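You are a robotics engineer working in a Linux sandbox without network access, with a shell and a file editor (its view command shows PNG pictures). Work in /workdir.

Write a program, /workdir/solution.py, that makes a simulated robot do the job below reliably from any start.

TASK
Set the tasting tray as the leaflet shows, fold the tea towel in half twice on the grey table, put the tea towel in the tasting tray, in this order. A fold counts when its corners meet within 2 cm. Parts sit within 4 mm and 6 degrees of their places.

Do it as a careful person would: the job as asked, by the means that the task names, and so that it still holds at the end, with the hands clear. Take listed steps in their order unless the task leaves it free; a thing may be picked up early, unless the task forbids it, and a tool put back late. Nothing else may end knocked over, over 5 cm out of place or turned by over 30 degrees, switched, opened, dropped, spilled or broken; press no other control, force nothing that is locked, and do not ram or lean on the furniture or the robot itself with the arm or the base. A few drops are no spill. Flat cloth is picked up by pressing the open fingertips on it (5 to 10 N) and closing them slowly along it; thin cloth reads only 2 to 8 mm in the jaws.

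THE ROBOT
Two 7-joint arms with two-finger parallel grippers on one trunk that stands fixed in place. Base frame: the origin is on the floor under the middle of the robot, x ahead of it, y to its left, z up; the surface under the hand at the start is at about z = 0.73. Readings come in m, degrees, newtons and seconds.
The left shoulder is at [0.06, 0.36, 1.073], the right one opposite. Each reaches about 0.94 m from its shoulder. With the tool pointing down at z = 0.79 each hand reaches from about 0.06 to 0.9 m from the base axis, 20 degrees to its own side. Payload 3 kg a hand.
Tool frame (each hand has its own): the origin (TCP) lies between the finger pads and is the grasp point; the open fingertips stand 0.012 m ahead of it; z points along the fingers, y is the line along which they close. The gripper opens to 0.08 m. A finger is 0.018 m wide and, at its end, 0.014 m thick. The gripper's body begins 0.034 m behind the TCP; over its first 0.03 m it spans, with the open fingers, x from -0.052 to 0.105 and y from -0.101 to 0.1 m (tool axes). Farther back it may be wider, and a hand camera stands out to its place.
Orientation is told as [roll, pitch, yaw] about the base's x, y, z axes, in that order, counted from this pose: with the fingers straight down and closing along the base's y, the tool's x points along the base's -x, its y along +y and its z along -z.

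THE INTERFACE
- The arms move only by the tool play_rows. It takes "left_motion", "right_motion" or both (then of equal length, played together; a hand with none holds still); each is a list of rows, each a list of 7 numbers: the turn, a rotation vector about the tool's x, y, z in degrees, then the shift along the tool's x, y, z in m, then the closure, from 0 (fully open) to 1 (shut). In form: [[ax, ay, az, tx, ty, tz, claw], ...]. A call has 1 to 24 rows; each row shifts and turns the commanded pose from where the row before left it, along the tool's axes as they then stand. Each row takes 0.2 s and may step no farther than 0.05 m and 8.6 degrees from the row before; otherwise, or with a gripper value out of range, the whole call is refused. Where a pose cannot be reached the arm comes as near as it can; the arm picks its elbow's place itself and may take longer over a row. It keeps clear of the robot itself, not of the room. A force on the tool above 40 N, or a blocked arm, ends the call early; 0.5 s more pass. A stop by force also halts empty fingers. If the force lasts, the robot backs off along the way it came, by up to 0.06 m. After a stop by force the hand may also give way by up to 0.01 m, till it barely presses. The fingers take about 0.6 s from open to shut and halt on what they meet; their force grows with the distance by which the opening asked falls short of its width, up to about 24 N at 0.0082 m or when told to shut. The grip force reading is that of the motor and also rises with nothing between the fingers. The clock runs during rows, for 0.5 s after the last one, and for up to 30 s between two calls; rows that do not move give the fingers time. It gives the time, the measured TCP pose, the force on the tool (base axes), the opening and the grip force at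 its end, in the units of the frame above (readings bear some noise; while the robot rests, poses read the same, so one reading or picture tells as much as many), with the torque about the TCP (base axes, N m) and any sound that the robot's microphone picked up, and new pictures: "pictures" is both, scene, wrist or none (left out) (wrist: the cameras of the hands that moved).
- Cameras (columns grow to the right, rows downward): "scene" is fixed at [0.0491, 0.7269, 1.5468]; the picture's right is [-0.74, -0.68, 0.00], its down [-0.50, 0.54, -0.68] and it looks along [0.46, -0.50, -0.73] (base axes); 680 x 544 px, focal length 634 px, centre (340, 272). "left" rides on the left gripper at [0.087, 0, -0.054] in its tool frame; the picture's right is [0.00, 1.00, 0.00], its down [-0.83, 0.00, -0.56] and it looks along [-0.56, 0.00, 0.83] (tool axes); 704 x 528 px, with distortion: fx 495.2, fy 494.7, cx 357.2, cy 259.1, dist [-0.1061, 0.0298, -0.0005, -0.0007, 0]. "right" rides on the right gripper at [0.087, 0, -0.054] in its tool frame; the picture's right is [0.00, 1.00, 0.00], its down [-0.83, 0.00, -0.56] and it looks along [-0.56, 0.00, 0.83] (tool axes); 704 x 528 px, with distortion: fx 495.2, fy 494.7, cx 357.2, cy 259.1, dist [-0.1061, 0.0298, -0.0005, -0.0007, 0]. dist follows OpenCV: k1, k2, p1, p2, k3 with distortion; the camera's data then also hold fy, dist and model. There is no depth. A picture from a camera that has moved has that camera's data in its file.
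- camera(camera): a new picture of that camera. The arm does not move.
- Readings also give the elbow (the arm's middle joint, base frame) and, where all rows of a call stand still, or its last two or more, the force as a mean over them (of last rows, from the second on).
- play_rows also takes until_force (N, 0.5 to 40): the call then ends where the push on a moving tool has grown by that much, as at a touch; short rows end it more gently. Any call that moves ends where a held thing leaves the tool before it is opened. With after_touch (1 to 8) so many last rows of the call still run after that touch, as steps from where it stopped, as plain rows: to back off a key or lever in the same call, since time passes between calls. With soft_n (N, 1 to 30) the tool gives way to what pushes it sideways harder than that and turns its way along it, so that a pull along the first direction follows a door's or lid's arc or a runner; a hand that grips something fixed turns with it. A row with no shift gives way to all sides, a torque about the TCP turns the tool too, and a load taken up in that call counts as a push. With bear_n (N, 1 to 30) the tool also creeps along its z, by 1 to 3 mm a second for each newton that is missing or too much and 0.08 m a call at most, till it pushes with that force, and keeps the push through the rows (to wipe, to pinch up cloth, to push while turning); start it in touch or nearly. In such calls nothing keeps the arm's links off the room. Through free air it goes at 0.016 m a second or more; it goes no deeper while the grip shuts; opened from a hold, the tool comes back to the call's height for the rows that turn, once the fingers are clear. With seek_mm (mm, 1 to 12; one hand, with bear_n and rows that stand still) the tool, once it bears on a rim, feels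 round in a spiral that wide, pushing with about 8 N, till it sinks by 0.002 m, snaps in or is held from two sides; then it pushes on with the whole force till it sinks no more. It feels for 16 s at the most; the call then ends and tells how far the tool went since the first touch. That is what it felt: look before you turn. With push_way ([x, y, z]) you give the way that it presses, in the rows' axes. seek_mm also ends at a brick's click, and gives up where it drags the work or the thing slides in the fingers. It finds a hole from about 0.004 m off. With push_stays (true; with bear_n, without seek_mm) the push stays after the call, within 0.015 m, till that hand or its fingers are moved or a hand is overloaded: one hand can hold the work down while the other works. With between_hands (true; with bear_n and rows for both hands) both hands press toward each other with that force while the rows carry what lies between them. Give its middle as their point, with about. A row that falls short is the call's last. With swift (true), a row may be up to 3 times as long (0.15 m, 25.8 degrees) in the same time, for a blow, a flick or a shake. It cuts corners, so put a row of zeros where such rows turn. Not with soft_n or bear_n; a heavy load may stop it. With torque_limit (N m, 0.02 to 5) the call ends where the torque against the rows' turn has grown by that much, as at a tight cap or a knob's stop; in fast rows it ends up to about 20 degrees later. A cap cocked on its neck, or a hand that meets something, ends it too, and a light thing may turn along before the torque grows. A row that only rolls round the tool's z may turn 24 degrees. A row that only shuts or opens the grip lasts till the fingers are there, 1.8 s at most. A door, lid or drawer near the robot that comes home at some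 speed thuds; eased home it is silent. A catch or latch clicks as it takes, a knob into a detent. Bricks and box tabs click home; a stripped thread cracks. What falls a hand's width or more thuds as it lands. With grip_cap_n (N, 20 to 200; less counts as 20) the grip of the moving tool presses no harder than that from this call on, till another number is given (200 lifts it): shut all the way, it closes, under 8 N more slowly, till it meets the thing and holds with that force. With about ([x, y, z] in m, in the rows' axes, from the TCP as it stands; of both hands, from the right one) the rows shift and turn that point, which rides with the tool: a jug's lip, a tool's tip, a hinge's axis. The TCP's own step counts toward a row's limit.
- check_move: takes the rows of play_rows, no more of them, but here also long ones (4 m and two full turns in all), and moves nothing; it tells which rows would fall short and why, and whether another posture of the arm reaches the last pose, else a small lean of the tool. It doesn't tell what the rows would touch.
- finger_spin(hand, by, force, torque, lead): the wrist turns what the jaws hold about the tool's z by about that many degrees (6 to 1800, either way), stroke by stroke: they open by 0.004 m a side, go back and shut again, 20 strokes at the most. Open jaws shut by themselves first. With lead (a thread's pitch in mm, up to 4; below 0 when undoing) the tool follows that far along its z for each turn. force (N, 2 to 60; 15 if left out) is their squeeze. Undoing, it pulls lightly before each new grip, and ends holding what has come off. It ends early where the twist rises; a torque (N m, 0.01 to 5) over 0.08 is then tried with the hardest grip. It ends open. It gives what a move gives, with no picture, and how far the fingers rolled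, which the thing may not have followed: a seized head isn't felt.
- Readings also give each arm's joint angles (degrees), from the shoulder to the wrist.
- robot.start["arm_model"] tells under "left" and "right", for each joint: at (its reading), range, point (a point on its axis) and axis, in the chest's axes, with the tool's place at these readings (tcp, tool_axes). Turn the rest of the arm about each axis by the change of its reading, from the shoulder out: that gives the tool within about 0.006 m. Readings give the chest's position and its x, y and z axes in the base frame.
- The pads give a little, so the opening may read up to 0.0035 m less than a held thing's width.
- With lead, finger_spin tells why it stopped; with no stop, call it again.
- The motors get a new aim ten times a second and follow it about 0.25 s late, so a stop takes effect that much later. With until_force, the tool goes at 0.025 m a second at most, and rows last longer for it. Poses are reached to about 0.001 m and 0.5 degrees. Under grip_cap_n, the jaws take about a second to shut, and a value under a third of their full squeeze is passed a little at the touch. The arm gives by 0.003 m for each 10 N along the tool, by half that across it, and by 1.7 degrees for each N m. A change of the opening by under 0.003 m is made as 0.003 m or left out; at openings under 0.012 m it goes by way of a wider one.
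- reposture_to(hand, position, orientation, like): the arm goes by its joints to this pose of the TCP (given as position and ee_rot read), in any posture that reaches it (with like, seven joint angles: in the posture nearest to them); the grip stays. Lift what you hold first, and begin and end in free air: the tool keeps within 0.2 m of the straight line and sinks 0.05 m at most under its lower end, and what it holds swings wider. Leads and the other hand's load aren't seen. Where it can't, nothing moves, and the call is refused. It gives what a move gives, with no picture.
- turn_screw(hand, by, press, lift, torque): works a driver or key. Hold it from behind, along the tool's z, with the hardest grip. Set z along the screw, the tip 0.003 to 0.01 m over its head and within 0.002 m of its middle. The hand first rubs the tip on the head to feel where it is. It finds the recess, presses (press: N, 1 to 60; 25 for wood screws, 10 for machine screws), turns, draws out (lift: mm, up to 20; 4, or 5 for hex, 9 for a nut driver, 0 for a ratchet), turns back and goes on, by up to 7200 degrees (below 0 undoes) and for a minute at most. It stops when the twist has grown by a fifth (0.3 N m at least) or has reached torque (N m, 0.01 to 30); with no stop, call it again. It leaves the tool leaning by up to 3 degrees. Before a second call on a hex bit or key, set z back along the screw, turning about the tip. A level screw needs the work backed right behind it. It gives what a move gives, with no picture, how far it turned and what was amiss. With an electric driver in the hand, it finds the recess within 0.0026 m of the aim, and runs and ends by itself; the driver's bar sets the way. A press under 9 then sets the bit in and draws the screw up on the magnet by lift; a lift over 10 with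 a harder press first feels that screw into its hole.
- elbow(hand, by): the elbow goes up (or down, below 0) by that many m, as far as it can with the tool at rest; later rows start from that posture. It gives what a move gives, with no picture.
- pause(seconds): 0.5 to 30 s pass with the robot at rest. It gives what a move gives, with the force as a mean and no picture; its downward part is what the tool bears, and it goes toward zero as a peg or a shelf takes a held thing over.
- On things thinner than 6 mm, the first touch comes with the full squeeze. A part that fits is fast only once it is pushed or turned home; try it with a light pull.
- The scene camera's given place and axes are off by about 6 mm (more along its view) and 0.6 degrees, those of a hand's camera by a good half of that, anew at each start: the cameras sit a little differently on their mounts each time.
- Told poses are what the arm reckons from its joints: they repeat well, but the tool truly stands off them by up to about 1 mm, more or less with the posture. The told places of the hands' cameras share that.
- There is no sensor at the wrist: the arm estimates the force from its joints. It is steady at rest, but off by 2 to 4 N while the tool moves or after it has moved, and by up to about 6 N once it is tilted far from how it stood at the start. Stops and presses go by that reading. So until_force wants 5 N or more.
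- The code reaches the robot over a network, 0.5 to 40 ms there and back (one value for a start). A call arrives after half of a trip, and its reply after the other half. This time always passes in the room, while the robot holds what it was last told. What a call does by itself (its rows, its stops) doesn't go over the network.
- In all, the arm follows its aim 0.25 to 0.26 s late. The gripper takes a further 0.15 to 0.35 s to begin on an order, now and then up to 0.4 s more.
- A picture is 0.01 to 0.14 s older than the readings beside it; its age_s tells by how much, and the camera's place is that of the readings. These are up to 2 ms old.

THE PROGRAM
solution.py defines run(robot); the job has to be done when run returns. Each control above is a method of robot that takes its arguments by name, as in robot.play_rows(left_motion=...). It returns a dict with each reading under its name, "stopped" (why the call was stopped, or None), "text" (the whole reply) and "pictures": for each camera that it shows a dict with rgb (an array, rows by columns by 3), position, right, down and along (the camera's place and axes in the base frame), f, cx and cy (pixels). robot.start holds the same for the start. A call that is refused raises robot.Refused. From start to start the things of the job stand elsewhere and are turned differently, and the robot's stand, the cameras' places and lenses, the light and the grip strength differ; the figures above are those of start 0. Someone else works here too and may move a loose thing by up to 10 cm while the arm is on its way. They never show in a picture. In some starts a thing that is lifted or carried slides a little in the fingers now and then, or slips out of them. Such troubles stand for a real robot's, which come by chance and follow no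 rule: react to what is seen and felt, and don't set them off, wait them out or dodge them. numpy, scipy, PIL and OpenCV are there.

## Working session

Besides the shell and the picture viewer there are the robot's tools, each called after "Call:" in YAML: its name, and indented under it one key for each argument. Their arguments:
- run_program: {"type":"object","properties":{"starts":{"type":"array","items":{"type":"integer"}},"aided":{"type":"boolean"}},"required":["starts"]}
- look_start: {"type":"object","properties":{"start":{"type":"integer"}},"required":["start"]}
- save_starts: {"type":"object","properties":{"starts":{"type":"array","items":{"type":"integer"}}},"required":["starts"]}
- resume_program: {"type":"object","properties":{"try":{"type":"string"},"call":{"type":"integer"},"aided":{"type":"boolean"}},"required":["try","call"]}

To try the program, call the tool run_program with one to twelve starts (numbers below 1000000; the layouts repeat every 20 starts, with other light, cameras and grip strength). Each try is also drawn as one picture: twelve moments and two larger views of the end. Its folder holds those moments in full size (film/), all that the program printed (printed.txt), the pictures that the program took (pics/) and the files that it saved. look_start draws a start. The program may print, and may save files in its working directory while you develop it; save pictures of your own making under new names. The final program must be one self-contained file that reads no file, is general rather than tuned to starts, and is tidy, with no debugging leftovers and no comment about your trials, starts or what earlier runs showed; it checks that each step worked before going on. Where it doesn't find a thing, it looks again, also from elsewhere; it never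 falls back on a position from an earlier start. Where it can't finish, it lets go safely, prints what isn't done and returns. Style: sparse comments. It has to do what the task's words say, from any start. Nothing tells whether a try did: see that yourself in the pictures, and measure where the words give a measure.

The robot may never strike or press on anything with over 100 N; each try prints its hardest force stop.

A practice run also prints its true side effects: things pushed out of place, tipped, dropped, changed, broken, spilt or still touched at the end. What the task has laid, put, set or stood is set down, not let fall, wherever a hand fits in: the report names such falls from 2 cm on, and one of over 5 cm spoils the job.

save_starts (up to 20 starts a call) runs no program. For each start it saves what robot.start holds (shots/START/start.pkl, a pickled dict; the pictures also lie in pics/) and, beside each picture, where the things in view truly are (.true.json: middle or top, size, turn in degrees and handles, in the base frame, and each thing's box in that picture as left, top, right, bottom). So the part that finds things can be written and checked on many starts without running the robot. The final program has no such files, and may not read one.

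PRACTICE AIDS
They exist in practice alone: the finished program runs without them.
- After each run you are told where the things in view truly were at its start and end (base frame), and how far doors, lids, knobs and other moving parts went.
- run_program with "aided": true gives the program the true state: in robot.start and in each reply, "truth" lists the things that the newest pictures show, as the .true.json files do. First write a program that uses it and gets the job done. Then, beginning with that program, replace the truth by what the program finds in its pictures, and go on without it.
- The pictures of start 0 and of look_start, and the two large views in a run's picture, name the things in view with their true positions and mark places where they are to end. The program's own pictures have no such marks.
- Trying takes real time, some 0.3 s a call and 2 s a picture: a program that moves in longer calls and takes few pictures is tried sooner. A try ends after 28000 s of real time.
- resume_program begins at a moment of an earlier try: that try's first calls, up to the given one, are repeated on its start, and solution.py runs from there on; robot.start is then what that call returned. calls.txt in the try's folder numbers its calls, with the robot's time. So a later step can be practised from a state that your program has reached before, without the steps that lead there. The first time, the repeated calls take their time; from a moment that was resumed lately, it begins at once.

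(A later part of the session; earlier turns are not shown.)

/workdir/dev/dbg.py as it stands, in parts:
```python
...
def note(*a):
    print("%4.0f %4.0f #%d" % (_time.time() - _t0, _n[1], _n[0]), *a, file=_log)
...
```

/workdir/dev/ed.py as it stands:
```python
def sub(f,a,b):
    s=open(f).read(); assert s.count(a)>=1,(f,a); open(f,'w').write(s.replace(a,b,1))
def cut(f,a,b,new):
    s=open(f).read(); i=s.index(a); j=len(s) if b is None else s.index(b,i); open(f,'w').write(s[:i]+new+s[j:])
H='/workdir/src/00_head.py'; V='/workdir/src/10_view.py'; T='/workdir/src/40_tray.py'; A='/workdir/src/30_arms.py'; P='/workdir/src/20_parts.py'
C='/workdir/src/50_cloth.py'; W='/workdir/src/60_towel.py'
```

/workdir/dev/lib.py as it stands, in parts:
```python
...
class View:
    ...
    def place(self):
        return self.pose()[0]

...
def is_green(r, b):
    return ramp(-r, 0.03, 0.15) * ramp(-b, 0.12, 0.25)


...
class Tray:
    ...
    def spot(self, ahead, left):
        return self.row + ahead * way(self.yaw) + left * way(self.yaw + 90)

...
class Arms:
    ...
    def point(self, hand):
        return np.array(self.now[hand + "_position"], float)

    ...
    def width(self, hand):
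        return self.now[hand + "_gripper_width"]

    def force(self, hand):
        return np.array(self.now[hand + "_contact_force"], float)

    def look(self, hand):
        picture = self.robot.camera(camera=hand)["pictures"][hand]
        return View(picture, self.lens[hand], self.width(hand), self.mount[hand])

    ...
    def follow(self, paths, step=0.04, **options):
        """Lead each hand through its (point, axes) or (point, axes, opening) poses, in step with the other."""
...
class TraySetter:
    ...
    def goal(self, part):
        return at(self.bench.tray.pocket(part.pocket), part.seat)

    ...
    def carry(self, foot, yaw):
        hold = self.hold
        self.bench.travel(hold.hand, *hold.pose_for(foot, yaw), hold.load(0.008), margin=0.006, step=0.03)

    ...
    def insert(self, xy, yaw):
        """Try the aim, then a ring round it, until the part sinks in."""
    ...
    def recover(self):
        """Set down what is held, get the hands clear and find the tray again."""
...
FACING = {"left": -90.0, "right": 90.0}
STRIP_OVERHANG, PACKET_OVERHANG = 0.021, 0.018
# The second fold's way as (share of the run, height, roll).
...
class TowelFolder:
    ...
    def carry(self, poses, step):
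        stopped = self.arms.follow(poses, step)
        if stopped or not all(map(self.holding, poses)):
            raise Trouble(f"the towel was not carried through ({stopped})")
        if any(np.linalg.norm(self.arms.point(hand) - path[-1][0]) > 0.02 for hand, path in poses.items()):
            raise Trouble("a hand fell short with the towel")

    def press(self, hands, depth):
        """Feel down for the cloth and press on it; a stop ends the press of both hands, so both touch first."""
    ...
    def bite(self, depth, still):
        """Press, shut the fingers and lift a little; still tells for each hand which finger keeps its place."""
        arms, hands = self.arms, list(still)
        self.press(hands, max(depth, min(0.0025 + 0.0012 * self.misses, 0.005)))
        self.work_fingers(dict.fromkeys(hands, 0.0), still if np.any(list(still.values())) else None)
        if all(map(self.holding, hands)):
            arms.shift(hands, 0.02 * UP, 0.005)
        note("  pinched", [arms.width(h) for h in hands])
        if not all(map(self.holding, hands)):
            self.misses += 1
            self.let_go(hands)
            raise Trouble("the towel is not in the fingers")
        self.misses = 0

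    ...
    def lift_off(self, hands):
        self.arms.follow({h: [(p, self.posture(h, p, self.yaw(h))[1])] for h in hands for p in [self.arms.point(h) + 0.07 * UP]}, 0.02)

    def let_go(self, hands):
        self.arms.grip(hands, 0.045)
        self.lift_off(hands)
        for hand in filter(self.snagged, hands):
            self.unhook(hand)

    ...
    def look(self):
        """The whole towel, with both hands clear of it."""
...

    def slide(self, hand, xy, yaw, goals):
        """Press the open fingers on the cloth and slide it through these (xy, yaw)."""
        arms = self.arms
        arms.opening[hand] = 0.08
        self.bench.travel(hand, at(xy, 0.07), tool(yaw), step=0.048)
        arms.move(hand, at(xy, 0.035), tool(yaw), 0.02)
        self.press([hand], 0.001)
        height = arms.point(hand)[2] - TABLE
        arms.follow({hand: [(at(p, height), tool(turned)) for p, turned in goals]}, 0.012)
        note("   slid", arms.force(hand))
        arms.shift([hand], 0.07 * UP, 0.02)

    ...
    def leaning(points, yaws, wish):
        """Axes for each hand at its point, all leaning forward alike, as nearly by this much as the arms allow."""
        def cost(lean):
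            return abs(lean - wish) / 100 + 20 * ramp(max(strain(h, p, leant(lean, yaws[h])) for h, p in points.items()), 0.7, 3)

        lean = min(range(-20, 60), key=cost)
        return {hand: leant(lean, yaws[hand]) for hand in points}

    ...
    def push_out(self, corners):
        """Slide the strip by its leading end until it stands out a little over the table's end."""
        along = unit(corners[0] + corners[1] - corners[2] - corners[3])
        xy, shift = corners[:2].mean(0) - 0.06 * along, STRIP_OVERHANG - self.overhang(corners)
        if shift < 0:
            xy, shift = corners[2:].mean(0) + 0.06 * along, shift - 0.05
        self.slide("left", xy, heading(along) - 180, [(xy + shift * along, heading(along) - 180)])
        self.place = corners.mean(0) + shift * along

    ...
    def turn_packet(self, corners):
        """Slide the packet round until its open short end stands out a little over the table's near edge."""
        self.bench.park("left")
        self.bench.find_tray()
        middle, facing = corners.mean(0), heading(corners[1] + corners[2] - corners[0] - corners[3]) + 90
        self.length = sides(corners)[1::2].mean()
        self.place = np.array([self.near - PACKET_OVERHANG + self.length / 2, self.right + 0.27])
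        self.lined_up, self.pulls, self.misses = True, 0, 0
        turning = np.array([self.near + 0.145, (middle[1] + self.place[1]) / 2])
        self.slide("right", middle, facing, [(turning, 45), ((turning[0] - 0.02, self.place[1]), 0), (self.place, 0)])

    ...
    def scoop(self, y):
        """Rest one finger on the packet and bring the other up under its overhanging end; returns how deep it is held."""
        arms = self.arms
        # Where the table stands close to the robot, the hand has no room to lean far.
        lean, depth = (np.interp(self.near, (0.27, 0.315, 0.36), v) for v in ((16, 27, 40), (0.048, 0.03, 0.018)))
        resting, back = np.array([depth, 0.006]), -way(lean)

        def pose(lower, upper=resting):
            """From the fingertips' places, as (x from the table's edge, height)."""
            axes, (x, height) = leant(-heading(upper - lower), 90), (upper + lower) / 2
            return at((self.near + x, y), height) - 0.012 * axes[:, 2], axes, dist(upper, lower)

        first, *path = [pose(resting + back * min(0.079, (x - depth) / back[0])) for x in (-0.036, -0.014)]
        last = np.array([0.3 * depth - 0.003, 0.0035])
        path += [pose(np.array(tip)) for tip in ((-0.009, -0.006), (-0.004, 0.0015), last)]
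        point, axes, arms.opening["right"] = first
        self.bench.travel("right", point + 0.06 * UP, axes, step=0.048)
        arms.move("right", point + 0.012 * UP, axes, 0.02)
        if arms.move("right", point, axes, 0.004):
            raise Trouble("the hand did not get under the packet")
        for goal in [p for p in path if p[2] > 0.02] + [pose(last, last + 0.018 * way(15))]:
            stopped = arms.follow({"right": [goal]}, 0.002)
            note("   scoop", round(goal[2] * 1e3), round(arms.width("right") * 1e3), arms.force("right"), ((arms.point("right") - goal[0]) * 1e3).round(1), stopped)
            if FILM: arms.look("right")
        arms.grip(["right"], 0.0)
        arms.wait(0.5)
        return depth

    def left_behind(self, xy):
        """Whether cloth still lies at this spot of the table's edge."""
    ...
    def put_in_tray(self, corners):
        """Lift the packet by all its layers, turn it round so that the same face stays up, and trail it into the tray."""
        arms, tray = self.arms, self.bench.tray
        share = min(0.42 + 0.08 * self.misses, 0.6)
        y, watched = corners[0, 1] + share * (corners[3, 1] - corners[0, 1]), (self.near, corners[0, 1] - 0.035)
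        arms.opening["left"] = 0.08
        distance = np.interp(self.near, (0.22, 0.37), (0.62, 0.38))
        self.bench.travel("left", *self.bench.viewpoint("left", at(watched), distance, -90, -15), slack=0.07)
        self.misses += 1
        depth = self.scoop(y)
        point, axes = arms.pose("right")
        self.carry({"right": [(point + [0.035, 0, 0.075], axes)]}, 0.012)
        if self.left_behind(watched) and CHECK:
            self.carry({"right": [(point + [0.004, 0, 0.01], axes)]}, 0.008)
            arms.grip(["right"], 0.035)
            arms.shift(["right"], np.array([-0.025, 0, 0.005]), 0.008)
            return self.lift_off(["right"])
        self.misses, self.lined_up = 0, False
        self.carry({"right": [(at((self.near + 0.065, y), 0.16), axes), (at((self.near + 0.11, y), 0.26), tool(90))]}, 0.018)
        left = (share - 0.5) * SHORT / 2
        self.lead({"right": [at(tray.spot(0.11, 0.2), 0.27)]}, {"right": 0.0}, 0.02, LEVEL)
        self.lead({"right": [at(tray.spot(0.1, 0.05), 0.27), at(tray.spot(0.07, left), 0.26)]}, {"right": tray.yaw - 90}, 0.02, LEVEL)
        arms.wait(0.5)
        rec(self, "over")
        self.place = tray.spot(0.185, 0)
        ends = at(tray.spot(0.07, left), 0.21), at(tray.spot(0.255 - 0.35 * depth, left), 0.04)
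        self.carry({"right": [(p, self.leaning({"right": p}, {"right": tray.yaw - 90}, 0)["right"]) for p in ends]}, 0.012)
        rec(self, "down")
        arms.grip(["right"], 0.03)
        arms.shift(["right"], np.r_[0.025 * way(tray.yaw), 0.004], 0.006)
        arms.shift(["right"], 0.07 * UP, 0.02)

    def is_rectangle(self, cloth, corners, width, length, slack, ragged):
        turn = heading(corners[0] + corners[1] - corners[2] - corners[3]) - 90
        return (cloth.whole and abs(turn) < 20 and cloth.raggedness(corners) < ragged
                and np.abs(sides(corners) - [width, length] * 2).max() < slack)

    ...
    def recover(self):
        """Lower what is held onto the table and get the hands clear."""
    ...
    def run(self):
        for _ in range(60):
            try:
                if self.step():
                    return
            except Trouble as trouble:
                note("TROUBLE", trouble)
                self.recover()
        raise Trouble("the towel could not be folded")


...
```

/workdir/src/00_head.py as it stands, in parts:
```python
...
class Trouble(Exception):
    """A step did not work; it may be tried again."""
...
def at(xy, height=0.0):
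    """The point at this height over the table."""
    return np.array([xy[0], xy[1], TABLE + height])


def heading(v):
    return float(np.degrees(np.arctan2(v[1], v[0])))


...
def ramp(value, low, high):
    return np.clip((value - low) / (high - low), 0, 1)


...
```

```bash
cd /workdir; cat dev/dbg.py dev/r3.py dev/strip.py; cat src/50_cloth.py
```

```text
import time as _time, pickle as _pickle
_log = open("log.txt", "w", buffering=1)
_trace = open("trace.txt", "w", buffering=1)
_t0 = _time.time()
_n = [0, 0.0]
np.set_printoptions(suppress=True, linewidth=200, legacy="1.25")
def note(*a):
    print("%4.0f %4.0f #%d" % (_time.time() - _t0, _n[1], _n[0]), *a, file=_log)
class Traced:
    def __init__(self, robot):
        self._r = robot; self.start = robot.start; self.Refused = robot.Refused; self.truth = {}
        self._see(robot.start)
        try: _pickle.dump(Arms(robot).lens, open("lens.pkl", "wb"))
        except Exception: pass
    def _see(self, r):
        for t in r.get("truth") or []:
            if "centre" in t or t["name"] not in self.truth: self.truth[t["name"]] = t
    def __getattr__(self, name):
        f = getattr(self._r, name)
        def g(**k):
            r = f(**k); _n[0] += 1; self.last = r; _n[1] = r.get("time", _n[1]); self._see(r)
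            s = "#%d %.1f %s " % (_n[0], _n[1], name)
            for h in ("left", "right"):
                if h + "_motion" in k:
                    m = np.array(k[h + "_motion"])
                    s += "%s[%d %s c%.2f] p%s r%s f%s w%.4f g%.0f " % (h[0].upper(), len(m), (m[:, 3:6].sum(0) * 1e3).round(1), m[-1, 6], np.array(r[h + "_position"]), np.array(r[h + "_ee_rot"]), np.array(r[h + "_contact_force"]), r[h + "_gripper_width"], r[h + "_grip_force"])
            s += str({a: b for a, b in k.items() if "motion" not in a and a != "pictures"}) + " " + str(r.get("stopped") or "")
            extra = [l for l in r.get("text", "").splitlines() if l.strip() and not l.startswith(("left_", "right_", "time", "chest", "stopped", "right joints", "left joints"))]
            print(s, *([] if name == "camera" else extra), file=_trace)
            return r
        return g
TRUE = dict(zip([p.name for p in LEAFLET_ORDER], ['tasting cup', 'infuser basket', 'cup lid', 'sand timer', 'leaf caddy', 'caddy lid']))
def spy(folder, shot=True):
    robot = folder.arms.robot
    if not robot.truth: return ""
    if shot: robot.camera(camera="scene")
    t = robot.truth.get("tea towel")
    if not t or "own_corners" not in t: return "?"
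    c = np.array(t["own_corners"])
    return "T%s o%.2f S%d/%d" % (str((c * 1e3 - [0, 0, 730]).round().astype(int).tolist()).replace(" ", ""), t["lies_open"], round(max(np.linalg.norm(p - q) for p in c for q in c) * 1e3), round(max(dist(p, q) for p in c for q in c) * 1e3))
import json as _json
_data = open("data.txt", "w", buffering=1)
V = {}
def rec(folder, tag, shot=True, **k):
    robot = folder.arms.robot
    if shot and robot.truth: robot.camera(camera="scene")
    t = robot.truth.get("tea towel") or {}
    A = folder.arms
    d = dict(tag=tag, n=_n[0], t=_n[1], T=t.get("own_corners"), top=t.get("top_z"), **{h: A.point(h).tolist() + A.now[h + "_ee_rot"] + [A.width(h)] for h in HANDS}, **k)
    print(_json.dumps(d, default=lambda a: np.asarray(a).tolist()), file=_data)
def draw_variants(rng):
    for k, o in CHOICES.items(): V[k] = o[rng.integers(len(o))]
_run = run
_TF = TowelFolder
class TowelFolder(_TF):
    def __init__(self, bench):
        _pickle.dump((bench.tray.row, bench.tray.yaw, bench.near_edge, bench.leaflet, bench.arms.mount, _n[0]), open("state.pkl", "wb"))
        super().__init__(bench)
        rng = np.random.default_rng(int(abs(bench.tray.row[0]) * 1e7) % 100000); draw_variants(rng); note("LOOK variants", {k: V[k] for k in CHOICES})
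        globals().update({k: V[k] for k in CHOICES}); self._t0 = _n[1]
    def step(self):
        if _n[1] - self._t0 > BUDGET + 100 * self.folds: raise KeyError("budget")
        return super().step()
def run(robot):
    _run(Traced(robot))
import ast, glob, re
text = "\n\n\n".join(open(f).read().strip("\n") for f in sorted(glob.glob("/workdir/src/*.py"))) + "\n"
lines = [l for l in text.split("\n") if not re.match(r"\s+(note|rec)\(", l)]
text = "\n".join(lines)
tree = ast.parse(text)
for node in ast.walk(tree):
    if isinstance(node, ast.ExceptHandler) and node.name:
        if not any(isinstance(n, ast.Name) and n.id == node.name for b in node.body for n in ast.walk(b)):
            lines[node.lineno - 1] = lines[node.lineno - 1].replace(" as " + node.name, "")
text = "\n".join(lines)
text = text.replace('"""\nfrom contextlib', '"""\nfrom contextlib')
tree = ast.parse(text)
for f in ast.walk(tree):
    if isinstance(f, ast.FunctionDef):
        stores = {n.id for n in ast.walk(f) if isinstance(n, ast.Name) and isinstance(n.ctx, ast.Store)} | {a.arg for a in f.args.args}
        loads = {n.id for n in ast.walk(f) if isinstance(n, ast.Name) and isinstance(n.ctx, ast.Load)}
        if stores - loads - {"_", "self", "cls"}: print("unused in", f.name, stores - loads - {"_", "self", "cls"})
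        if len(re.findall(r"\b" + f.name + r"\b", text)) < 2 and f.name != "__init__": print("unused function", f.name)
for n in tree.body:
    if isinstance(n, ast.Assign):
        for t in ast.walk(n.targets[0]):
            if isinstance(t, ast.Name) and len(re.findall(r"\b" + t.id + r"\b", text)) < 2: print("unused constant", t.id)
attrs = {n.attr for n in ast.walk(tree) if isinstance(n, ast.Attribute) and isinstance(n.ctx, ast.Store)}
print("unread attrs", attrs - {n.attr for n in ast.walk(tree) if isinstance(n, ast.Attribute) and isinstance(n.ctx, ast.Load)})
assert not re.search(r"truth|TRUE|spy\(|note\(|rec\(", text)
open("/workdir/final.py", "w").write(text)
print(len(lines), "lines; longest", max(map(len, lines)))

# ---------------------------------------------------------------- seeing the towel

LONG, SHORT = 0.442, 0.293


def normal(v):
    return np.array([-v[1], v[0]])


@dataclass
class Tip:
    point: np.ndarray
    inward: np.ndarray
    angle: float


class Cloth:
    """The towel's outline on a level plane, as one picture shows it."""

    def __init__(self, view, grid, tray, height=0.003):
        self.grid = grid
        rgb, valid = view.chart(grid, height)
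        r, b = hues(blur(rgb, 1.0))
        grey = valid & (is_grey(r, b) > 0.5) & (rgb.mean(2) > 35)
        r, b = (v - (np.median(v[grey]) if grey.sum() > 2000 else 0) for v in (r, b))
        green = (-(r + b) / 2).astype(np.float32)
        local = tray.local(grid.points())
        allowed = valid & ~((local[..., 0] < 0.045) & (local[..., 1] < 0.125)) & (rgb.max(2) > 14)
        deep = allowed & (green > 0.15) & (r < -0.12) & (b < -0.05)
        deep = cv2.morphologyEx(deep.astype(np.uint8), cv2.MORPH_OPEN, disc(2))
        beside = cv2.dilate(deep, disc(12))
        bare = grey & (beside == 0) & (np.abs(green) < 0.05)
        green -= cv2.blur(green * bare, (81, 81)) / (cv2.blur(bare.astype(np.float32), (81, 81)) + 0.01)
        # The pale stripes are only a little greener than the table.
        pale = allowed & (green > np.maximum(0.038, 0.45 * cv2.dilate(green * deep, disc(2)))) & (r < 0.05)
        mask = cv2.morphologyEx(pale.astype(np.uint8) & beside, cv2.MORPH_OPEN, disc(1))
        mask = cv2.morphologyEx(mask, cv2.MORPH_CLOSE, disc(7))
        contours = cv2.findContours(mask, cv2.RETR_EXTERNAL, cv2.CHAIN_APPROX_NONE)[0]
        contour = max(contours, key=cv2.contourArea, default=np.zeros((1, 1, 2), np.int32))
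        self.mask = cv2.drawContours(np.zeros_like(mask), [contour], 0, 1, -1)
        self.area = self.mask.sum() * grid.cell ** 2
        self.middle = grid.xy(ndimage.center_of_mass(self.mask))
        self.outline = ndimage.gaussian_filter1d(grid.xy(contour[:, 0, ::-1]), 1.5, axis=0, mode="wrap")
        self.seen = grid.read(cv2.erode(np.pad(valid[1:-1, 1:-1], 1).astype(np.uint8), disc(3)), self.outline) > 0.5
        self.whole = self.seen.mean() > 0.985
        a, c = slopes(blur(np.log(rgb[..., 0] + 8), 1.0))
        weave = (a + 1j * c) ** 4 / (a * a + c * c + 1e-6) ** 1.5 * cv2.erode(self.mask, disc(3))
        self.weave = [blur(v, 9) for v in (weave.real, weave.imag, np.abs(weave))]

    def covers(self, xy):
        return self.grid.read(self.mask, np.asarray(xy)) > 0.5

    def tips(self, arm):
        """The outline's convex corners, judged over so many cells."""
        points = self.outline
        before, after = (np.roll(points, n, 0) - points for n in (arm, -arm))
        before, after = (v / (np.linalg.norm(v, axis=1)[:, None] + 1e-9) for v in (before, after))
        angle = np.degrees(np.arccos(np.clip((before * after).sum(1), -1, 1)))
        angle[~self.covers(points + 0.006 * (before + after)) | ~self.seen] = 180
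        sharp = (angle < 130) & (angle == ndimage.minimum_filter1d(angle, 61, mode="wrap"))
        return [Tip(points[k], unit(before[k] + after[k]), angle[k]) for k in np.nonzero(sharp)[0]]

    def farthest(self, origin):
        """The outline's tip that lies farthest from this point."""
        point = self.outline[np.linalg.norm(self.outline - origin[:2], axis=1).argmax()]
        ring = point + 0.055 * np.array([way(turn) for turn in range(0, 360, 3)])
        inside = self.covers(ring)
        return Tip(point, unit((ring[inside] - point).sum(0) + 0.01 * (self.middle - point)), 360 * inside.mean())

    def deepest(self):
        return self.grid.xy(np.unravel_index(cv2.distanceTransform(self.mask, cv2.DIST_L2, 3).argmax(), self.mask.shape))

    def checks(self, points):
        """The way that the checks run at these points, as a fourfold angle in complex form."""
        real, imag, total = (self.grid.read(v, points) for v in self.weave)
        return (real + 1j * imag) / (total + 1e-3)

    def long_edge(self):
        """(ends, way into the towel) of the neatest long edge that lies on top, on the far side; the checks run with it."""
        best = (np.inf, None)
        for corner, end in permutations(self.tips(28) + self.tips(42), 2):
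            along, length = unit(end.point - corner.point), dist(corner.point, end.point)
            side = np.sign(corner.inward @ normal(along)) * normal(along)
            if (70 < corner.angle < 128 and 0.35 < corner.inward @ along < 0.92 and end.inward @ along < -0.3
                    and side[0] < -0.6 and 0.78 * LONG < length < 1.06 * LONG):
                ways = self.checks(corner.point + 0.028 * side + np.arange(0.04, 0.27, 0.01)[:, None] * along)
                first = ways[:5].mean()
                parallel = (first / complex(*along) ** 4).real / (abs(first) + 0.02)
                steady = (ways[11:].mean() * first.conjugate()).real / (abs(first) + 0.1)
                flaws = abs(length - LONG) / 0.02 + sum(max(0, tip.angle - 98) for tip in (corner, end)) / 15
                note("   edge", (corner.point * 1e3).round(), (end.point * 1e3).round(), round(steady, 2), round(parallel, 2), round(flaws, 2))
                free = not self.covers(corner.point - 0.009 * side + np.arange(0.03, 0.075, 0.01)[:, None] * along).any()
                if parallel > 0.4 and steady > 0.25:
                    best = min(best, (flaws - 3 * free - 10 * steady - 5 * parallel, ((corner.point, end.point), side)), key=lambda e: e[0])
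        return best[1]

    def side(self, start, end):
        """The outline near the start of this side, as a line (point, direction)."""
        along = unit(end - start)
        run, off = (self.outline - start) @ along, (self.outline - start) @ normal(along)
        step = np.roll(self.outline, 5, 0) - np.roll(self.outline, -5, 0)
        near = (run > 0.012) & (run < 0.08) & (np.abs(off) < 0.03) & self.seen
        near &= np.abs(step @ along) > 2 * np.abs(step @ normal(along))
        if near.sum() < 15:
            return None
        middle = np.median(self.outline[near], axis=0)
        if np.ptp(run[near]) < 0.04:
            return middle, along
        line = cv2.fitLine((self.outline[near] * 1e3).astype(np.float32), cv2.DIST_L1, 0, 0.01, 0.01).ravel()
        return line[2:] / 1e3, line[:2].astype(float)

    def corner(self, guess, first, second):
        """Where the two sides meet that run from about here in these directions, or None."""
        for _ in range(2):
            lines = [self.side(guess, guess + direction) for direction in (first, second)]
            if not all(lines) or abs(lines[0][1] @ normal(lines[1][1])) < 0.5:
                return None
            (p, u), (q, v) = lines
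            guess = p + u * ((q - p) @ normal(v)) / (u @ normal(v))
        return guess

    def corners(self):
        """Near left, far left, far right and near right, taking the outline for a rectangle."""
        box = cv2.boxPoints(cv2.minAreaRect((self.outline * 1e3).astype(np.float32))).astype(float) / 1e3
        middle = box.mean(0)
        box = sorted(box, key=lambda p: -heading(p - middle))
        box = [self.outline[((self.outline - middle) @ (unit(box[k] - box[k - 1]) + unit(box[k] - box[k - 3]))).argmax()]
               for k in range(4)]
        fitted = [self.corner(box[k], box[k - 1] - box[k], box[k - 3] - box[k]) for k in range(4)]
        return np.array([rough if fine is None else fine for rough, fine in zip(box, fitted)])

    def raggedness(self, corners):
        """How far the outline and the figure of these corners part."""
        figure = np.concatenate([np.linspace(corners[k - 1], corners[k], 150) for k in range(4)])
        gaps = np.linalg.norm(figure[:, None] - self.outline[::2], axis=2)
        return float(max(gaps.min(0).max(), gaps.min(1).max()))
```

```bash
cd /workdir; cat src/30_arms.py
```

```text
# ---------------------------------------------------------------- the arms

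def hand_points(width):
    """The hand with its camera, in the tool's axes."""
    tip = block((-0.009, 0.009), (width / 2, width / 2 + 0.014), (-0.005, 0.012))
    root = block((-0.012, 0.012), (width / 2 + 0.008, width / 2 + 0.026), (-0.034, -0.014))
    return np.r_[tip, root, tip * [1, -1, 1], root * [1, -1, 1],
                 block((-0.026, 0.026), (-0.103, 0.103), (-0.034, -0.034)),
                 block((-0.03, 0.03), (-0.103, 0.103), (-0.11, -0.07), 0.04),
                 block((-0.053, -0.026), (-0.019, 0.019), (-0.08, -0.043), 0.013),
                 block((0.072, 0.112), (-0.016, 0.016), (-0.08, -0.044), 0.014),
                 block((0.03, 0.07), (0, 0), (-0.07, -0.07), 0.02),
                 block((-0.05, 0.05), (-0.05, 0.05), (-0.26, -0.11), 0.05)]


def strain(hand, point, axes):
    """0 where the arm stands easily, over 1 where it cannot stand."""
    reach = point - 0.207 * axes[:, 2] - SHOULDER[hand]
    outward = unit(reach - axes[:, 2] * (reach @ axes[:, 2]))
    span = np.linalg.norm(reach - 0.088 * outward)
    twist = np.degrees(np.arctan2(np.cross(-axes[:, 0], outward) @ axes[:, 2], -axes[:, 0] @ outward))
    inward = twist if hand == "right" else -twist
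    return max(0.0, (0.29 - span) / 0.075, (span - 0.64) / 0.07, (-inward - 85) / 28, (inward - 120) / 50)


def own_yaw(hand, yaw):
    """This yaw, counted within the range of the hand's last joint."""
    middle = 50 if hand == "right" else -50
    return middle + wrap(yaw - middle)


def between(a, b, t):
    turn = Rotation.from_matrix(a[1].T @ b[1]).as_rotvec()
    return a[0] + (b[0] - a[0]) * t, a[1] @ Rotation.from_rotvec(turn * t).as_matrix()


class Arms:
    def __init__(self, robot):
        self.robot, self.now = robot, robot.start
        self.opening = {h: 0.08 if self.width(h) > 0.07 else 0.0 for h in HANDS}
        self.mount = {h: np.zeros(6) for h in HANDS}
        self.lens = {h: np.linalg.inv(frame(*self.pose(h))) @ camera_frame(self.now["pictures"][h]) for h in HANDS}

    def point(self, hand):
        return np.array(self.now[hand + "_position"], float)

    def axes(self, hand):
        roll, pitch, yaw = self.now[hand + "_ee_rot"]
        return tool(yaw, pitch, roll)

    def pose(self, hand):
        return self.point(hand), self.axes(hand)

    def width(self, hand):
        return self.now[hand + "_gripper_width"]

    def force(self, hand):
        return np.array(self.now[hand + "_contact_force"], float)

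    def look(self, hand):
        picture = self.robot.camera(camera=hand)["pictures"][hand]
        return View(picture, self.lens[hand], self.width(hand), self.mount[hand])

    def play(self, rows, **options):
        """Play rows for each hand; returns why they stopped early, if they did."""
        for k in range(0, len(next(iter(rows.values()))), 24):
            motions = {hand + "_motion": some[k:k + 24] for hand, some in rows.items()}
            try:
                self.now = self.robot.play_rows(pictures="none", **motions, **options)
            except self.robot.Refused as refusal:
                raise Trouble(f"a move was refused ({refusal})") from refusal
            if self.now["stopped"]:
                return self.now["stopped"]
        return None

    def follow(self, paths, step=0.04, **options):
        """Lead each hand through its (point, axes) or (point, axes, opening) poses, in step with the other."""
        last = {hand: self.pose(hand) for hand in paths}
        rows = {hand: [] for hand in paths}
        for goals in zip(*paths.values()):
            legs = {hand: (last[hand], (np.asarray(goal[0], float), *goal[1:])) for hand, goal in zip(paths, goals)}
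            count = int(np.ceil(max(max(np.linalg.norm(b[0] - a[0]) / step, 1e-3,
                                        np.degrees(Rotation.from_matrix(a[1].T @ b[1]).magnitude()) / 8)
                                    for a, b in legs.values())))
            for hand, leg in legs.items():
                openings = np.linspace(self.opening[hand], (*leg[1], self.opening[hand])[2], count + 1)
                for k in range(count):
                    (p, axes), (q, turned) = between(*leg, k / count), between(*leg, (k + 1) / count)
                    turn = Rotation.from_matrix(axes.T @ turned).as_rotvec(degrees=True)
                    rows[hand].append([*turn.tolist(), *((q - p) @ axes).tolist(), float(1 - openings[k + 1] / 0.08)])
                last[hand], self.opening[hand] = leg[1], float(openings[-1])
        return self.play(rows, **options)

    def move(self, hand, point, axes=None, step=0.04, **options):
        return self.follow({hand: [(point, self.axes(hand) if axes is None else axes)]}, step, **options)

    def shift(self, hands, by, step=0.04, **options):
        return self.follow({h: [(self.point(h) + by, self.axes(h))] for h in hands}, step, **options)

    def settle(self, hand, point, axes, step=0.02):
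        for _ in range(3):
            stopped = self.move(hand, point, axes, step)
            if stopped or np.linalg.norm(self.point(hand) - point) < 0.0007:
                return stopped
        return None

    def grip(self, hands, opening, rows=1):
        return self.grip_each(dict.fromkeys(hands, opening), rows)

    def grip_each(self, openings, rows=1, still=None):
        """Set each hand's opening; the finger on the side that its still points to keeps its place."""
        steps = {}
        for hand, opening in openings.items():
            side = np.sign(np.dot(still[hand], self.axes(hand)[:2, 1])) if still else 0
            widths = np.linspace(min(self.width(hand), 0.08), opening, rows + 1)
            # Rows with a shift, however slight, do not wait for the fingers, which then move evenly.
            steps[hand] = [[0.0, 0.0, 0.0, 0.0, float((a - b) / 2 * side), 5e-5 * (-1) ** k * (rows > 1), float(np.clip(1 - b / 0.08, 0, 1))]
                           for k, (a, b) in enumerate(zip(widths, widths[1:]))]
            self.opening[hand] = opening
        return self.play(steps)

    def wait(self, seconds):
        self.now = self.robot.pause(seconds=seconds)

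    def untangle(self, hand):
        """Near its limits an arm swings the elbow out and keeps it there; bring it back in free air."""
        joints = self.now[hand + "_joint angles"]
        if abs(joints[2]) > 60 or abs(joints[0]) > 90:
            try:
                self.now = self.robot.reposture_to(hand=hand, position=PARK[hand].tolist(), orientation=[0, 0, 0],
                                                   like=[0, -20, 0, 140, 0, 60, 0])
            except self.robot.Refused:
                pass


class Bench:
    """What is known of the table, and how to move over it."""

    def __init__(self, robot):
        self.arms = Arms(robot)
        self.tray = None
        self.near_edge = None
        self.left_end = None
        self.leaflet = None
        self.loose = {}
        self.seated = []

    def foot_of(self, part):
        return at(self.tray.pocket(part.pocket), part.seat) if part in self.seated else self.loose.get(part)

    def leaflet_x(self, y):
        return self.leaflet[0] + self.leaflet[1] * y

    def room(self, points, without=()):
        """The least gap between these points and the things on the table."""
        height, gaps = points[:, 2] - TABLE, [np.ones(len(points))]
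        for part in LEAFLET_ORDER:
            foot = self.foot_of(part)
            if foot is not None and part not in without:
                gaps.append(np.maximum(np.linalg.norm(points[:, :2] - foot[:2], axis=1) - part.radius,
                                       points[:, 2] - foot[2] - part.height))
        if self.tray and "tray" not in without:
            local = self.tray.local(points)
            hollow = np.minimum(([0.13, 0.097] - np.abs(local - [0.184, 0])).min(1), height - FLOOR)
            gaps.append(np.max([self.tray.gap(points), height - np.where(local[:, 0] > 0.04, WALL, DECK), hollow], axis=0))
        if self.leaflet and self.tray:
            before = (self.leaflet_x(points[:, 1]) + 0.5 * height - points[:, 0]) * 0.89 - 0.004
            gaps.append(np.max([before, height - 0.27, 0.11 - self.tray.local(points)[:, 1]], axis=0))
        return float(np.min(gaps))

    def travel(self, hand, point, axes, load=None, without=(), margin=0.012, step=0.04, slack=0.012, again=True):
        """Go up, across and down, as low as clears everything; it ends higher if there is no room."""
        arms = self.arms
        body = hand_points(max(arms.width(hand), arms.opening[hand]))
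        body = body if load is None else np.r_[body, load]
        point = np.array(point, float)
        while self.room(body @ axes.T + point, without) < min(margin, 0.008) and point[2] < 1.12:
            point[2] += 0.004
        start, goal = arms.pose(hand), (point, axes)
        detours = [0.0] if load is None or dist(start[0], point) < 0.1 else [0.0, 0.05, 0.1]
        sideways = np.cross(UP, unit((point - start[0]) * [1, 1, 0])) * np.sign(start[0][1] - point[1])
        yaws = [own_yaw(hand, heading(r[:, 1]) - 90) for r in (start[1], axes)]

        def route(level, detour):
            a, b = ((np.r_[p[:2], max(p[2], level)], r) for p, r in (start, goal))
            if np.ptp(yaws) > 165:
                return [a, ((a[0] + b[0]) / 2, tool(np.mean(yaws))), b]
            return [a] + [(p + detour * sideways, r) for p, r in (between(a, b, t) for t in (0.3, 0.8)) if detour] + [b]

        def clear(poses):
            for a, b in zip(poses, poses[1:]):
                turn = np.degrees(Rotation.from_matrix(a[1].T @ b[1]).magnitude())
                for t in np.linspace(0, 1, int(max(dist(a[0], b[0]) / 0.012, turn / 6)) + 2):
                    p, r = between(a, b, t)
                    if self.room(body @ r.T + p, without) <= margin:
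                        return False
            return True

        routes = (route(level, d) for level in np.arange(min(start[0][2], point[2]), 1.12, 0.01) for d in detours)
        path = next(filter(clear, routes), route(1.12, 0.0))
        path = ([path[0]] * 2 if path[0][0][2] > start[0][2] + 0.002 else []) + path[1:]
        path += [path[-1], goal] if path[-1][0][2] > point[2] + 0.002 else []
        stopped = arms.follow({hand: path}, step)
        if again and not stopped and load is None and np.linalg.norm(arms.point(hand) - point) > slack:
            self.step_aside(hand)
            return self.travel(hand, point, axes, load, without, margin, step, slack, False)
        if stopped or np.linalg.norm(arms.point(hand) - point) > slack:
            raise Trouble(f"the {hand} hand did not arrive ({stopped})")

    def step_aside(self, hand):
        """Away from the other arm, as far as there is room."""
        point, axes = self.arms.pose(hand)
        body = hand_points(0.08) @ axes.T + point
        for shift in (0.15, 0.1, 0.05):
            shift = np.r_[shift * OUTWARD[hand], 0]
            if min(self.room(body + t * shift) for t in np.linspace(0.1, 1, 10)) > 0.012:
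                self.arms.shift([hand], shift)
                break

    def park(self, hand):
        self.travel(hand, PARK[hand], tool())
        self.arms.untangle(hand)

    def viewpoint(self, hand, target, distance, yaw=0.0, pitch=30.0):
        """A pose with the target in the middle of the hand's picture."""
        def cost(pose, change):
            tight = ramp(self.room(hand_points(0.08) @ pose[1].T + pose[0]), 0.03, 0.0)
            return change + 3 * strain(hand, *pose) ** 2 + 9 * tight

        options = []
        for turn in (0, -20, 20):
            for lean in range(-15, 56, 5):
                axes = tool(yaw + turn, lean)
                pose = (target - axes @ (LENS + distance * LENS_AXIS), axes)
                options.append((cost(pose, abs(lean - pitch) / 30 + abs(turn) / 30), pose))
        return min(options, key=lambda o: o[0])[1]

    def look_at(self, hand, target, distance, yaw=0.0, pitch=30.0):
        self.arms.opening[hand] = 0.08
        self.travel(hand, *self.viewpoint(hand, target, distance, yaw, pitch), margin=0.025, step=0.048, slack=0.07)
        return self.arms.look(hand)

    def find_tray(self):
        places = [(0.5, -0.33), (0.42, -0.42), (0.62, -0.3), (0.4, -0.15), (0.6, -0.55), (0.55, 0.0), (0.45, -0.65)]
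        for xy in ([self.tray.row] if self.tray else []) + places:
            view = self.look_at("right", at(xy), 0.48)
            score, tray = spot_tray(view, Grid.around(xy, 0.36, 0.001), self.seated)
            note("tray", round(score, 2), tray)
            if score > 0.5:
                self.tray = tray
                return view
        raise Trouble("the tray was not found")

    def note_borders(self, view):
        low = self.tray.spot(0, 0.12) - [0.22, 0]
        edge, leaflet = spot_borders(view, Grid(low, low + [0.7, 0.55], 0.001))
        self.near_edge, self.leaflet = edge or self.near_edge, leaflet or self.leaflet

    def find_table_end(self, x):
        for left, distance in ((0.8, 0.4), (0.7, 0.5), (0.95, 0.5), (0.55, 0.5)):
            xy = np.array([x, self.tray.row[1] + left])
            self.left_end = spot_table_end(self.look_at("left", at(xy), distance), Grid(xy - [0.16, 0.25], xy + [0.2, 0.25], 0.001))
            note("table end", self.left_end, self.tray.row[1] + .855)
            if self.left_end:
                return
        raise Trouble("the table's end was not found")

    def calibrate(self, hand, views, marks_in, layout, slack):
        """Fit the camera's offset on its mount; marks_in(view) gives the points of the layout that a view shows."""
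        mount = self.arms.mount[hand]
        counts = {}
        for depth in (0.0, -0.005, 0.005, -0.01, 0.01):
            mount[:] = [0, 0, depth, 0, 0, 0]
            counts[depth] = sum(len(marks_in(view)) for view in views)
            if counts[depth] >= 2.5 * len(views):
                break
        mount[2] = max(counts, key=counts.get)
        for _ in range(2):
            marks = [marks_in(view) for view in views]
            if sum(len(m) > 1 for m in marks) < len(views) - 1:
                return False
            fitted, misfit = fit_mount(list(zip(views, marks)), mount, layout, slack)
            note("mount", hand, np.round(fitted * 1e3, 1), round(misfit, 2), [len(m) for m in marks], counts)
            if misfit > 1.5:
                return False
            mount[:] = fitted
        return True

    def calibrate_right(self):
        """On the tray's pockets."""
        for _ in range(3):
            views = [self.find_tray()]
            views += [self.look_at("right", at(self.tray.row, DECK), distance, yaw, 15)
                      for yaw, distance in ((75, 0.24), (-75, 0.24), (0, 0.2))]
            layout = {k: at(self.tray.pocket(k), DECK) for k in range(3)}
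            if self.calibrate("right", views, lambda view: fit_pockets(view, self.tray)[1], layout, 0.05):
                self.tray = fit_pockets(views[-1], self.tray)[0] or self.tray
                return
        raise Trouble("the views of the tray do not agree")

    def calibrate_left(self):
        """On the loose parts, whose places the right hand's camera has given."""
        self.park("right")
        known = {part: foot + UP * part.face[0][0] for part, foot in self.loose.items()}
        target = np.mean(sorted(known.values(), key=lambda p: dist(p, SHOULDER["left"]))[:3], axis=0)
        views = [self.look_at("left", target, distance, yaw, 15) for yaw, distance in ((0, 0.42), (-100, 0.27), (-30, 0.25))]

        def marks_in(view):
            feet = {part: fit_part(view, part, foot) for part, foot in self.loose.items() if view.sees(known[part])}
            return {part: foot + UP * part.face[0][0] for part, foot in feet.items()
                    if foot is not None and dist(foot, known[part]) < 0.025}

        self.calibrate("left", views, marks_in, known, 0.002)
        self.park("left")
```

```bash
cd /workdir; cat > /tmp/e.py <<'EOF'
import sys; sys.path.insert(0,'dev')
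from ed import *
sub(P,'''    return ramp(-r, 0.03, 0.15) * ramp(-b, 0.12, 0.25)
''','''    """The caddy's wall or the yellower leaves in it."""
    return np.maximum(ramp(-r, 0.03, 0.15) * ramp(-b, 0.12, 0.25), ramp(-r, 0.0, 0.07) * ramp(-b, 0.3, 0.42))
''')
sub(W,'''            self.misses += 1
            self.let_go(hands)''','''            self.let_go(hands)''')
sub(W,'''        self.misses += 1
        depth = self.scoop(y)''','''        depth = self.scoop(y)''')
sub(W,'''        if self.left_behind(watched) and CHECK:''','''        if self.left_behind(watched):''')
sub(W,'''            return self.lift_off(["right"])
''','''            self.lift_off(["right"])
            raise Trouble("a layer was left behind")
''')
sub(W,'''                note("TROUBLE", trouble)
                self.recover()''','''                note("TROUBLE", trouble)
                self.misses += 1
                self.recover()''')
sub(W,'''    def slide(self, hand, xy, yaw, goals):''','''    def slide(self, hand, xy, yaw, goals, depth=0.0018):''')
sub(W,'''        self.press([hand], 0.001)
''','''        self.press([hand], depth)
''')
sub(W,'''[(xy + shift * along, heading(along) - 180)])''','''[(xy + shift * along, heading(along) - 180)], 0.001)''')
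sub(W,'''self.place[1]), 0), (self.place, 0)])''','''self.place[1]), -3), (self.place, -3)])''')
sub(W,'''abs(turn) < 20 and''','''abs(turn) < (40 if self.lined_up else 20) and''')
sub(W,'''0.021, 0.018''','''0.021, 0.021''')
sub(W,'''        ends = at(tray.spot(0.07, left), 0.21), at(tray.spot(0.255 - 0.35 * depth, left), 0.04)
        self.carry({"right": [(p, self.leaning({"right": p}, {"right": tray.yaw - 90}, 0)["right"]) for p in ends]}, 0.012)
''','''        end = 0.255 - 0.35 * depth
        path = [at(tray.spot(ahead, left), height) for ahead, height in ((0.07, 0.21), (end + 0.012, 0.075), (end, 0.04))]
        self.carry({"right": [(p, self.leaning({"right": p}, {"right": tray.yaw - 90}, 0)["right"]) for p in path]}, 0.012)
''')
sub(W,'''            stopped = arms.follow({"right": [goal]}, 0.002)
            note("   scoop", round(goal[2] * 1e3), round(arms.width("right") * 1e3), arms.force("right"), ((arms.point("right") - goal[0]) * 1e3).round(1), stopped)
            if FILM: arms.look("right")
''','''            arms.follow({"right": [goal]}, 0.002)
            note("   scoop", round(goal[2] * 1e3), round(arms.width("right") * 1e3), arms.force("right"), ((arms.point("right") - goal[0]) * 1e3).round(1), arms.now["stopped"])
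''')
sub(W,'''        stopped = self.arms.follow(poses, step)
        if stopped or not all(map(self.holding, poses)):
            raise Trouble(f"the towel was not carried through ({stopped})")''','''        stopped = self.arms.follow(poses, step)
        if stopped or not all(map(self.holding, poses)):
            raise Trouble(f"the towel was not carried through ({stopped or 'it slipped out'})")''')
EOF
python3 /tmp/e.py; for r in runs/169_start*; do echo $r; grep -h "LOOK 2" $r/log.txt | cut -c1-230; done
```

```text
runs/169_start60
1209  906 #555 LOOK 2 s4t3 area 0.0341 True [153. 226. 149. 228.] [273. 273.] rag 5 T[[482,157,8],[480,162,23],[473,162,1],[477,164,4]] o0.26 S23/10
1236  933 #567 LOOK 2 s4t3 area 0.0342 True [229. 153. 226. 148.] [273. 273.] rag 5 T[[400,174,8],[405,175,24],[405,182,1],[407,178,3]] o0.26 S24/9
1329  987 #596 LOOK 2 s4t3 area 0.0342 True [224. 148. 224. 153.] [269. 270.] rag 4 T[[782,-334,9],[780,-334,26],[789,-307,7],[782,-334,7]] o0.25 S34/28
runs/169_start61
runs/169_start62
1353 1013 #604 LOOK 2 s5t4 area 0.0334 True [155. 222. 148. 223.] [271. 267.] rag 4 T[[427,17,19],[431,27,30],[423,9,1],[439,18,2]] o0.27 S35/20
1375 1037 #616 LOOK 2 s5t4 area 0.0336 True [227. 155. 220. 149.] [269. 272.] rag 6 T[[351,31,15],[361,27,28],[350,33,-10],[355,18,-1]] o0.26 S40/16
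1455 1090 #645 LOOK 2 s5t4 area 0.0343 True [225. 144. 229. 154.] [271. 271.] rag 8 T[[731,-488,24],[723,-483,35],[740,-482,7],[729,-473,9]] o0.26 S33/17
runs/169_start64
runs/169_start67
1053  773 #485 LOOK 2 s2t2 area 0.0340 True [155. 225. 147. 228.] [273. 271.] rag 5 T[[375,114,16],[377,115,14],[374,111,2],[373,113,1]] o0.26 S15/5
1083  800 #497 LOOK 2 s2t2 area 0.0340 True [228. 155. 224. 148.] [272. 272.] rag 5 T[[304,103,16],[305,101,13],[301,103,1],[303,105,-1]] o0.26 S17/4
1100  819 #507 LOOK 2 s2t2 area 0.0341 True [228. 155. 224. 148.] [272. 272.] rag 5 T[[299,120,14],[300,118,11],[298,120,-2],[300,121,-4]] o0.26 S18/3
1115  838 #517 LOOK 2 s2t2 area 0.0342 True [227. 155. 224. 147.] [271. 271.] rag 5 T[[306,129,16],[307,127,13],[303,129,1],[305,130,0]] o0.25 S16/4
1198  890 #547 LOOK 2 s2t2 area 0.0344 True [222. 148. 227. 155.] [269. 273.] rag 4 T[[678,-383,23],[681,-382,23],[687,-386,10],[680,-389,7]] o0.26 S17/9
runs/169_start69
 919  724 #459 LOOK 2 s3t2 area 0.0330 True [153. 220. 146. 219.] [268. 263.] rag 3 T[[326,109,1],[329,112,8],[332,110,8],[331,113,14]] o0.26 S14/6
 945  747 #471 LOOK 2 s3t2 area 0.0332 True [222. 154. 219. 147.] [263. 270.] rag 5 T[[250,136,-5],[250,134,5],[250,131,7],[253,132,14]] o0.26 S20/5
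1035  798 #501 LOOK 2 s3t2 area 0.0328 True [224. 151. 216. 155.] [269. 266.] rag 7 T[[641,-380,7],[637,-384,16],[635,-381,16],[633,-376,25]] o0.25 S20/9
runs/169_start71
1227  901 #612 LOOK 2 s3t3 area 0.0335 True [153. 224. 149. 222.] [268. 270.] rag 4 T[[274,110,4],[278,113,6],[275,111,11],[273,114,20]] o0.25 S17/5
1252  926 #624 LOOK 2 s3t3 area 0.0335 True [222. 154. 223. 149.] [268. 270.] rag 6 T[[201,118,4],[205,115,6],[204,119,11],[206,119,21]] o0.26 S18/5
1268  946 #634 LOOK 2 s3t3 area 0.0335 True [222. 154. 224. 150.] [269. 271.] rag 6 T[[196,129,-2],[200,126,1],[199,130,10],[200,131,20]] o0.26 S22/5
1360 1002 #662 LOOK 2 s3t3 area 0.0343 True [234. 149. 231. 153.] [281. 273.] rag 12 T[[600,-370,10],[601,-369,11],[601,-377,17],[598,-379,32]] o0.26 S24/10
runs/169_start73
1294 1023 #666 LOOK 2 s3t3 area 0.0339 True [155. 223. 148. 226.] [272. 269.] rag 6 T[[421,-39,2],[416,-36,1],[416,-39,13],[424,-40,6]] o0.25 S12/9
1321 1048 #678 LOOK 2 s3t3 area 0.0339 True [226. 154. 222. 150.] [270. 272.] rag 6 T[[354,-25,1],[356,-20,0],[353,-19,13],[353,-28,5]] o0.26 S13/9
1336 1066 #688 LOOK 2 s3t3 area 0.0338 True [226. 154. 221. 148.] [269. 271.] rag 6 T[[353,-15,-1],[355,-10,-1],[352,-9,12],[352,-17,4]] o0.25 S14/8
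1426 1119 #715 LOOK 2 s3t3 area 0.0346 True [224. 148. 229. 154.] [270. 275.] rag 4 T[[748,-526,8],[746,-529,7],[744,-534,19],[746,-527,10]] o0.25 S14/9
runs/169_start76
1074  791 #495 LOOK 2 s2t1 area 0.0343 True [153. 228. 150. 226.] [273. 273.] rag 8 T[[519,66,8],[525,66,4],[515,61,18],[516,63,14]] o0.25 S18/11
1103  816 #507 LOOK 2 s2t1 area 0.0344 True [226. 153. 226. 150.] [272. 272.] rag 9 T[[457,76,6],[457,69,3],[452,80,17],[454,78,13]] o0.26 S18/12
1119  835 #517 LOOK 2 s2t1 area 0.0344 True [227. 153. 225. 151.] [273. 272.] rag 8 T[[455,78,4],[455,72,1],[450,83,16],[452,81,12]] o0.25 S19/12
1215  884 #544 LOOK 2 s2t1 area 0.0365 True [243. 152. 239. 156.] [284. 288.] rag 9 T[[834,-444,7],[810,-412,7],[846,-448,19],[845,-447,15]] o0.25 S52/51
runs/169_start78
 792  563 #374 LOOK 2 s2t1 area 0.0336 True [154. 225. 149. 216.] [264. 271.] rag 5 T[[371,111,1],[374,118,4],[371,112,4],[372,114,19]] o0.26 S18/8
 816  586 #386 LOOK 2 s2t1 area 0.0337 True [217. 153. 226. 151.] [271. 266.] rag 7 T[[301,124,0],[307,122,4],[302,124,4],[304,124,18]] o0.26 S18/6
 832  603 #396 LOOK 2 s2t1 area 0.0338 True [223. 153. 226. 149.] [272. 270.] rag 7 T[[300,134,-4],[305,131,4],[301,134,4],[303,134,18]] o0.25 S22/6
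 920  653 #424 LOOK 2 s2t1 area 0.0348 True [221. 148. 231. 153.] [275. 267.] rag 6 T[[690,-375,8],[688,-373,14],[692,-382,9],[688,-386,23]] o0.26 S19/13
runs/169_start89
1323  971 #590 LOOK 2 s4t4 area 0.0333 True [156. 223. 147. 216.] [267. 266.] rag 3 T[[335,115,7],[327,121,28],[321,109,1],[327,120,12]] o0.26 S30/15
1351  995 #602 LOOK 2 s4t4 area 0.0334 True [216. 155. 223. 148.] [268. 266.] rag 4 T[[259,89,7],[260,98,25],[249,98,-2],[258,98,12]] o0.26 S29/13
1380 1021 #620 LOOK 2 s4t4 area 0.0319 True [210. 154. 216. 148.] [272. 250.] rag 8 T[[255,88,6],[258,95,25],[246,97,-4],[254,96,10]] o0.25 S31/13
runs/169_start91
```

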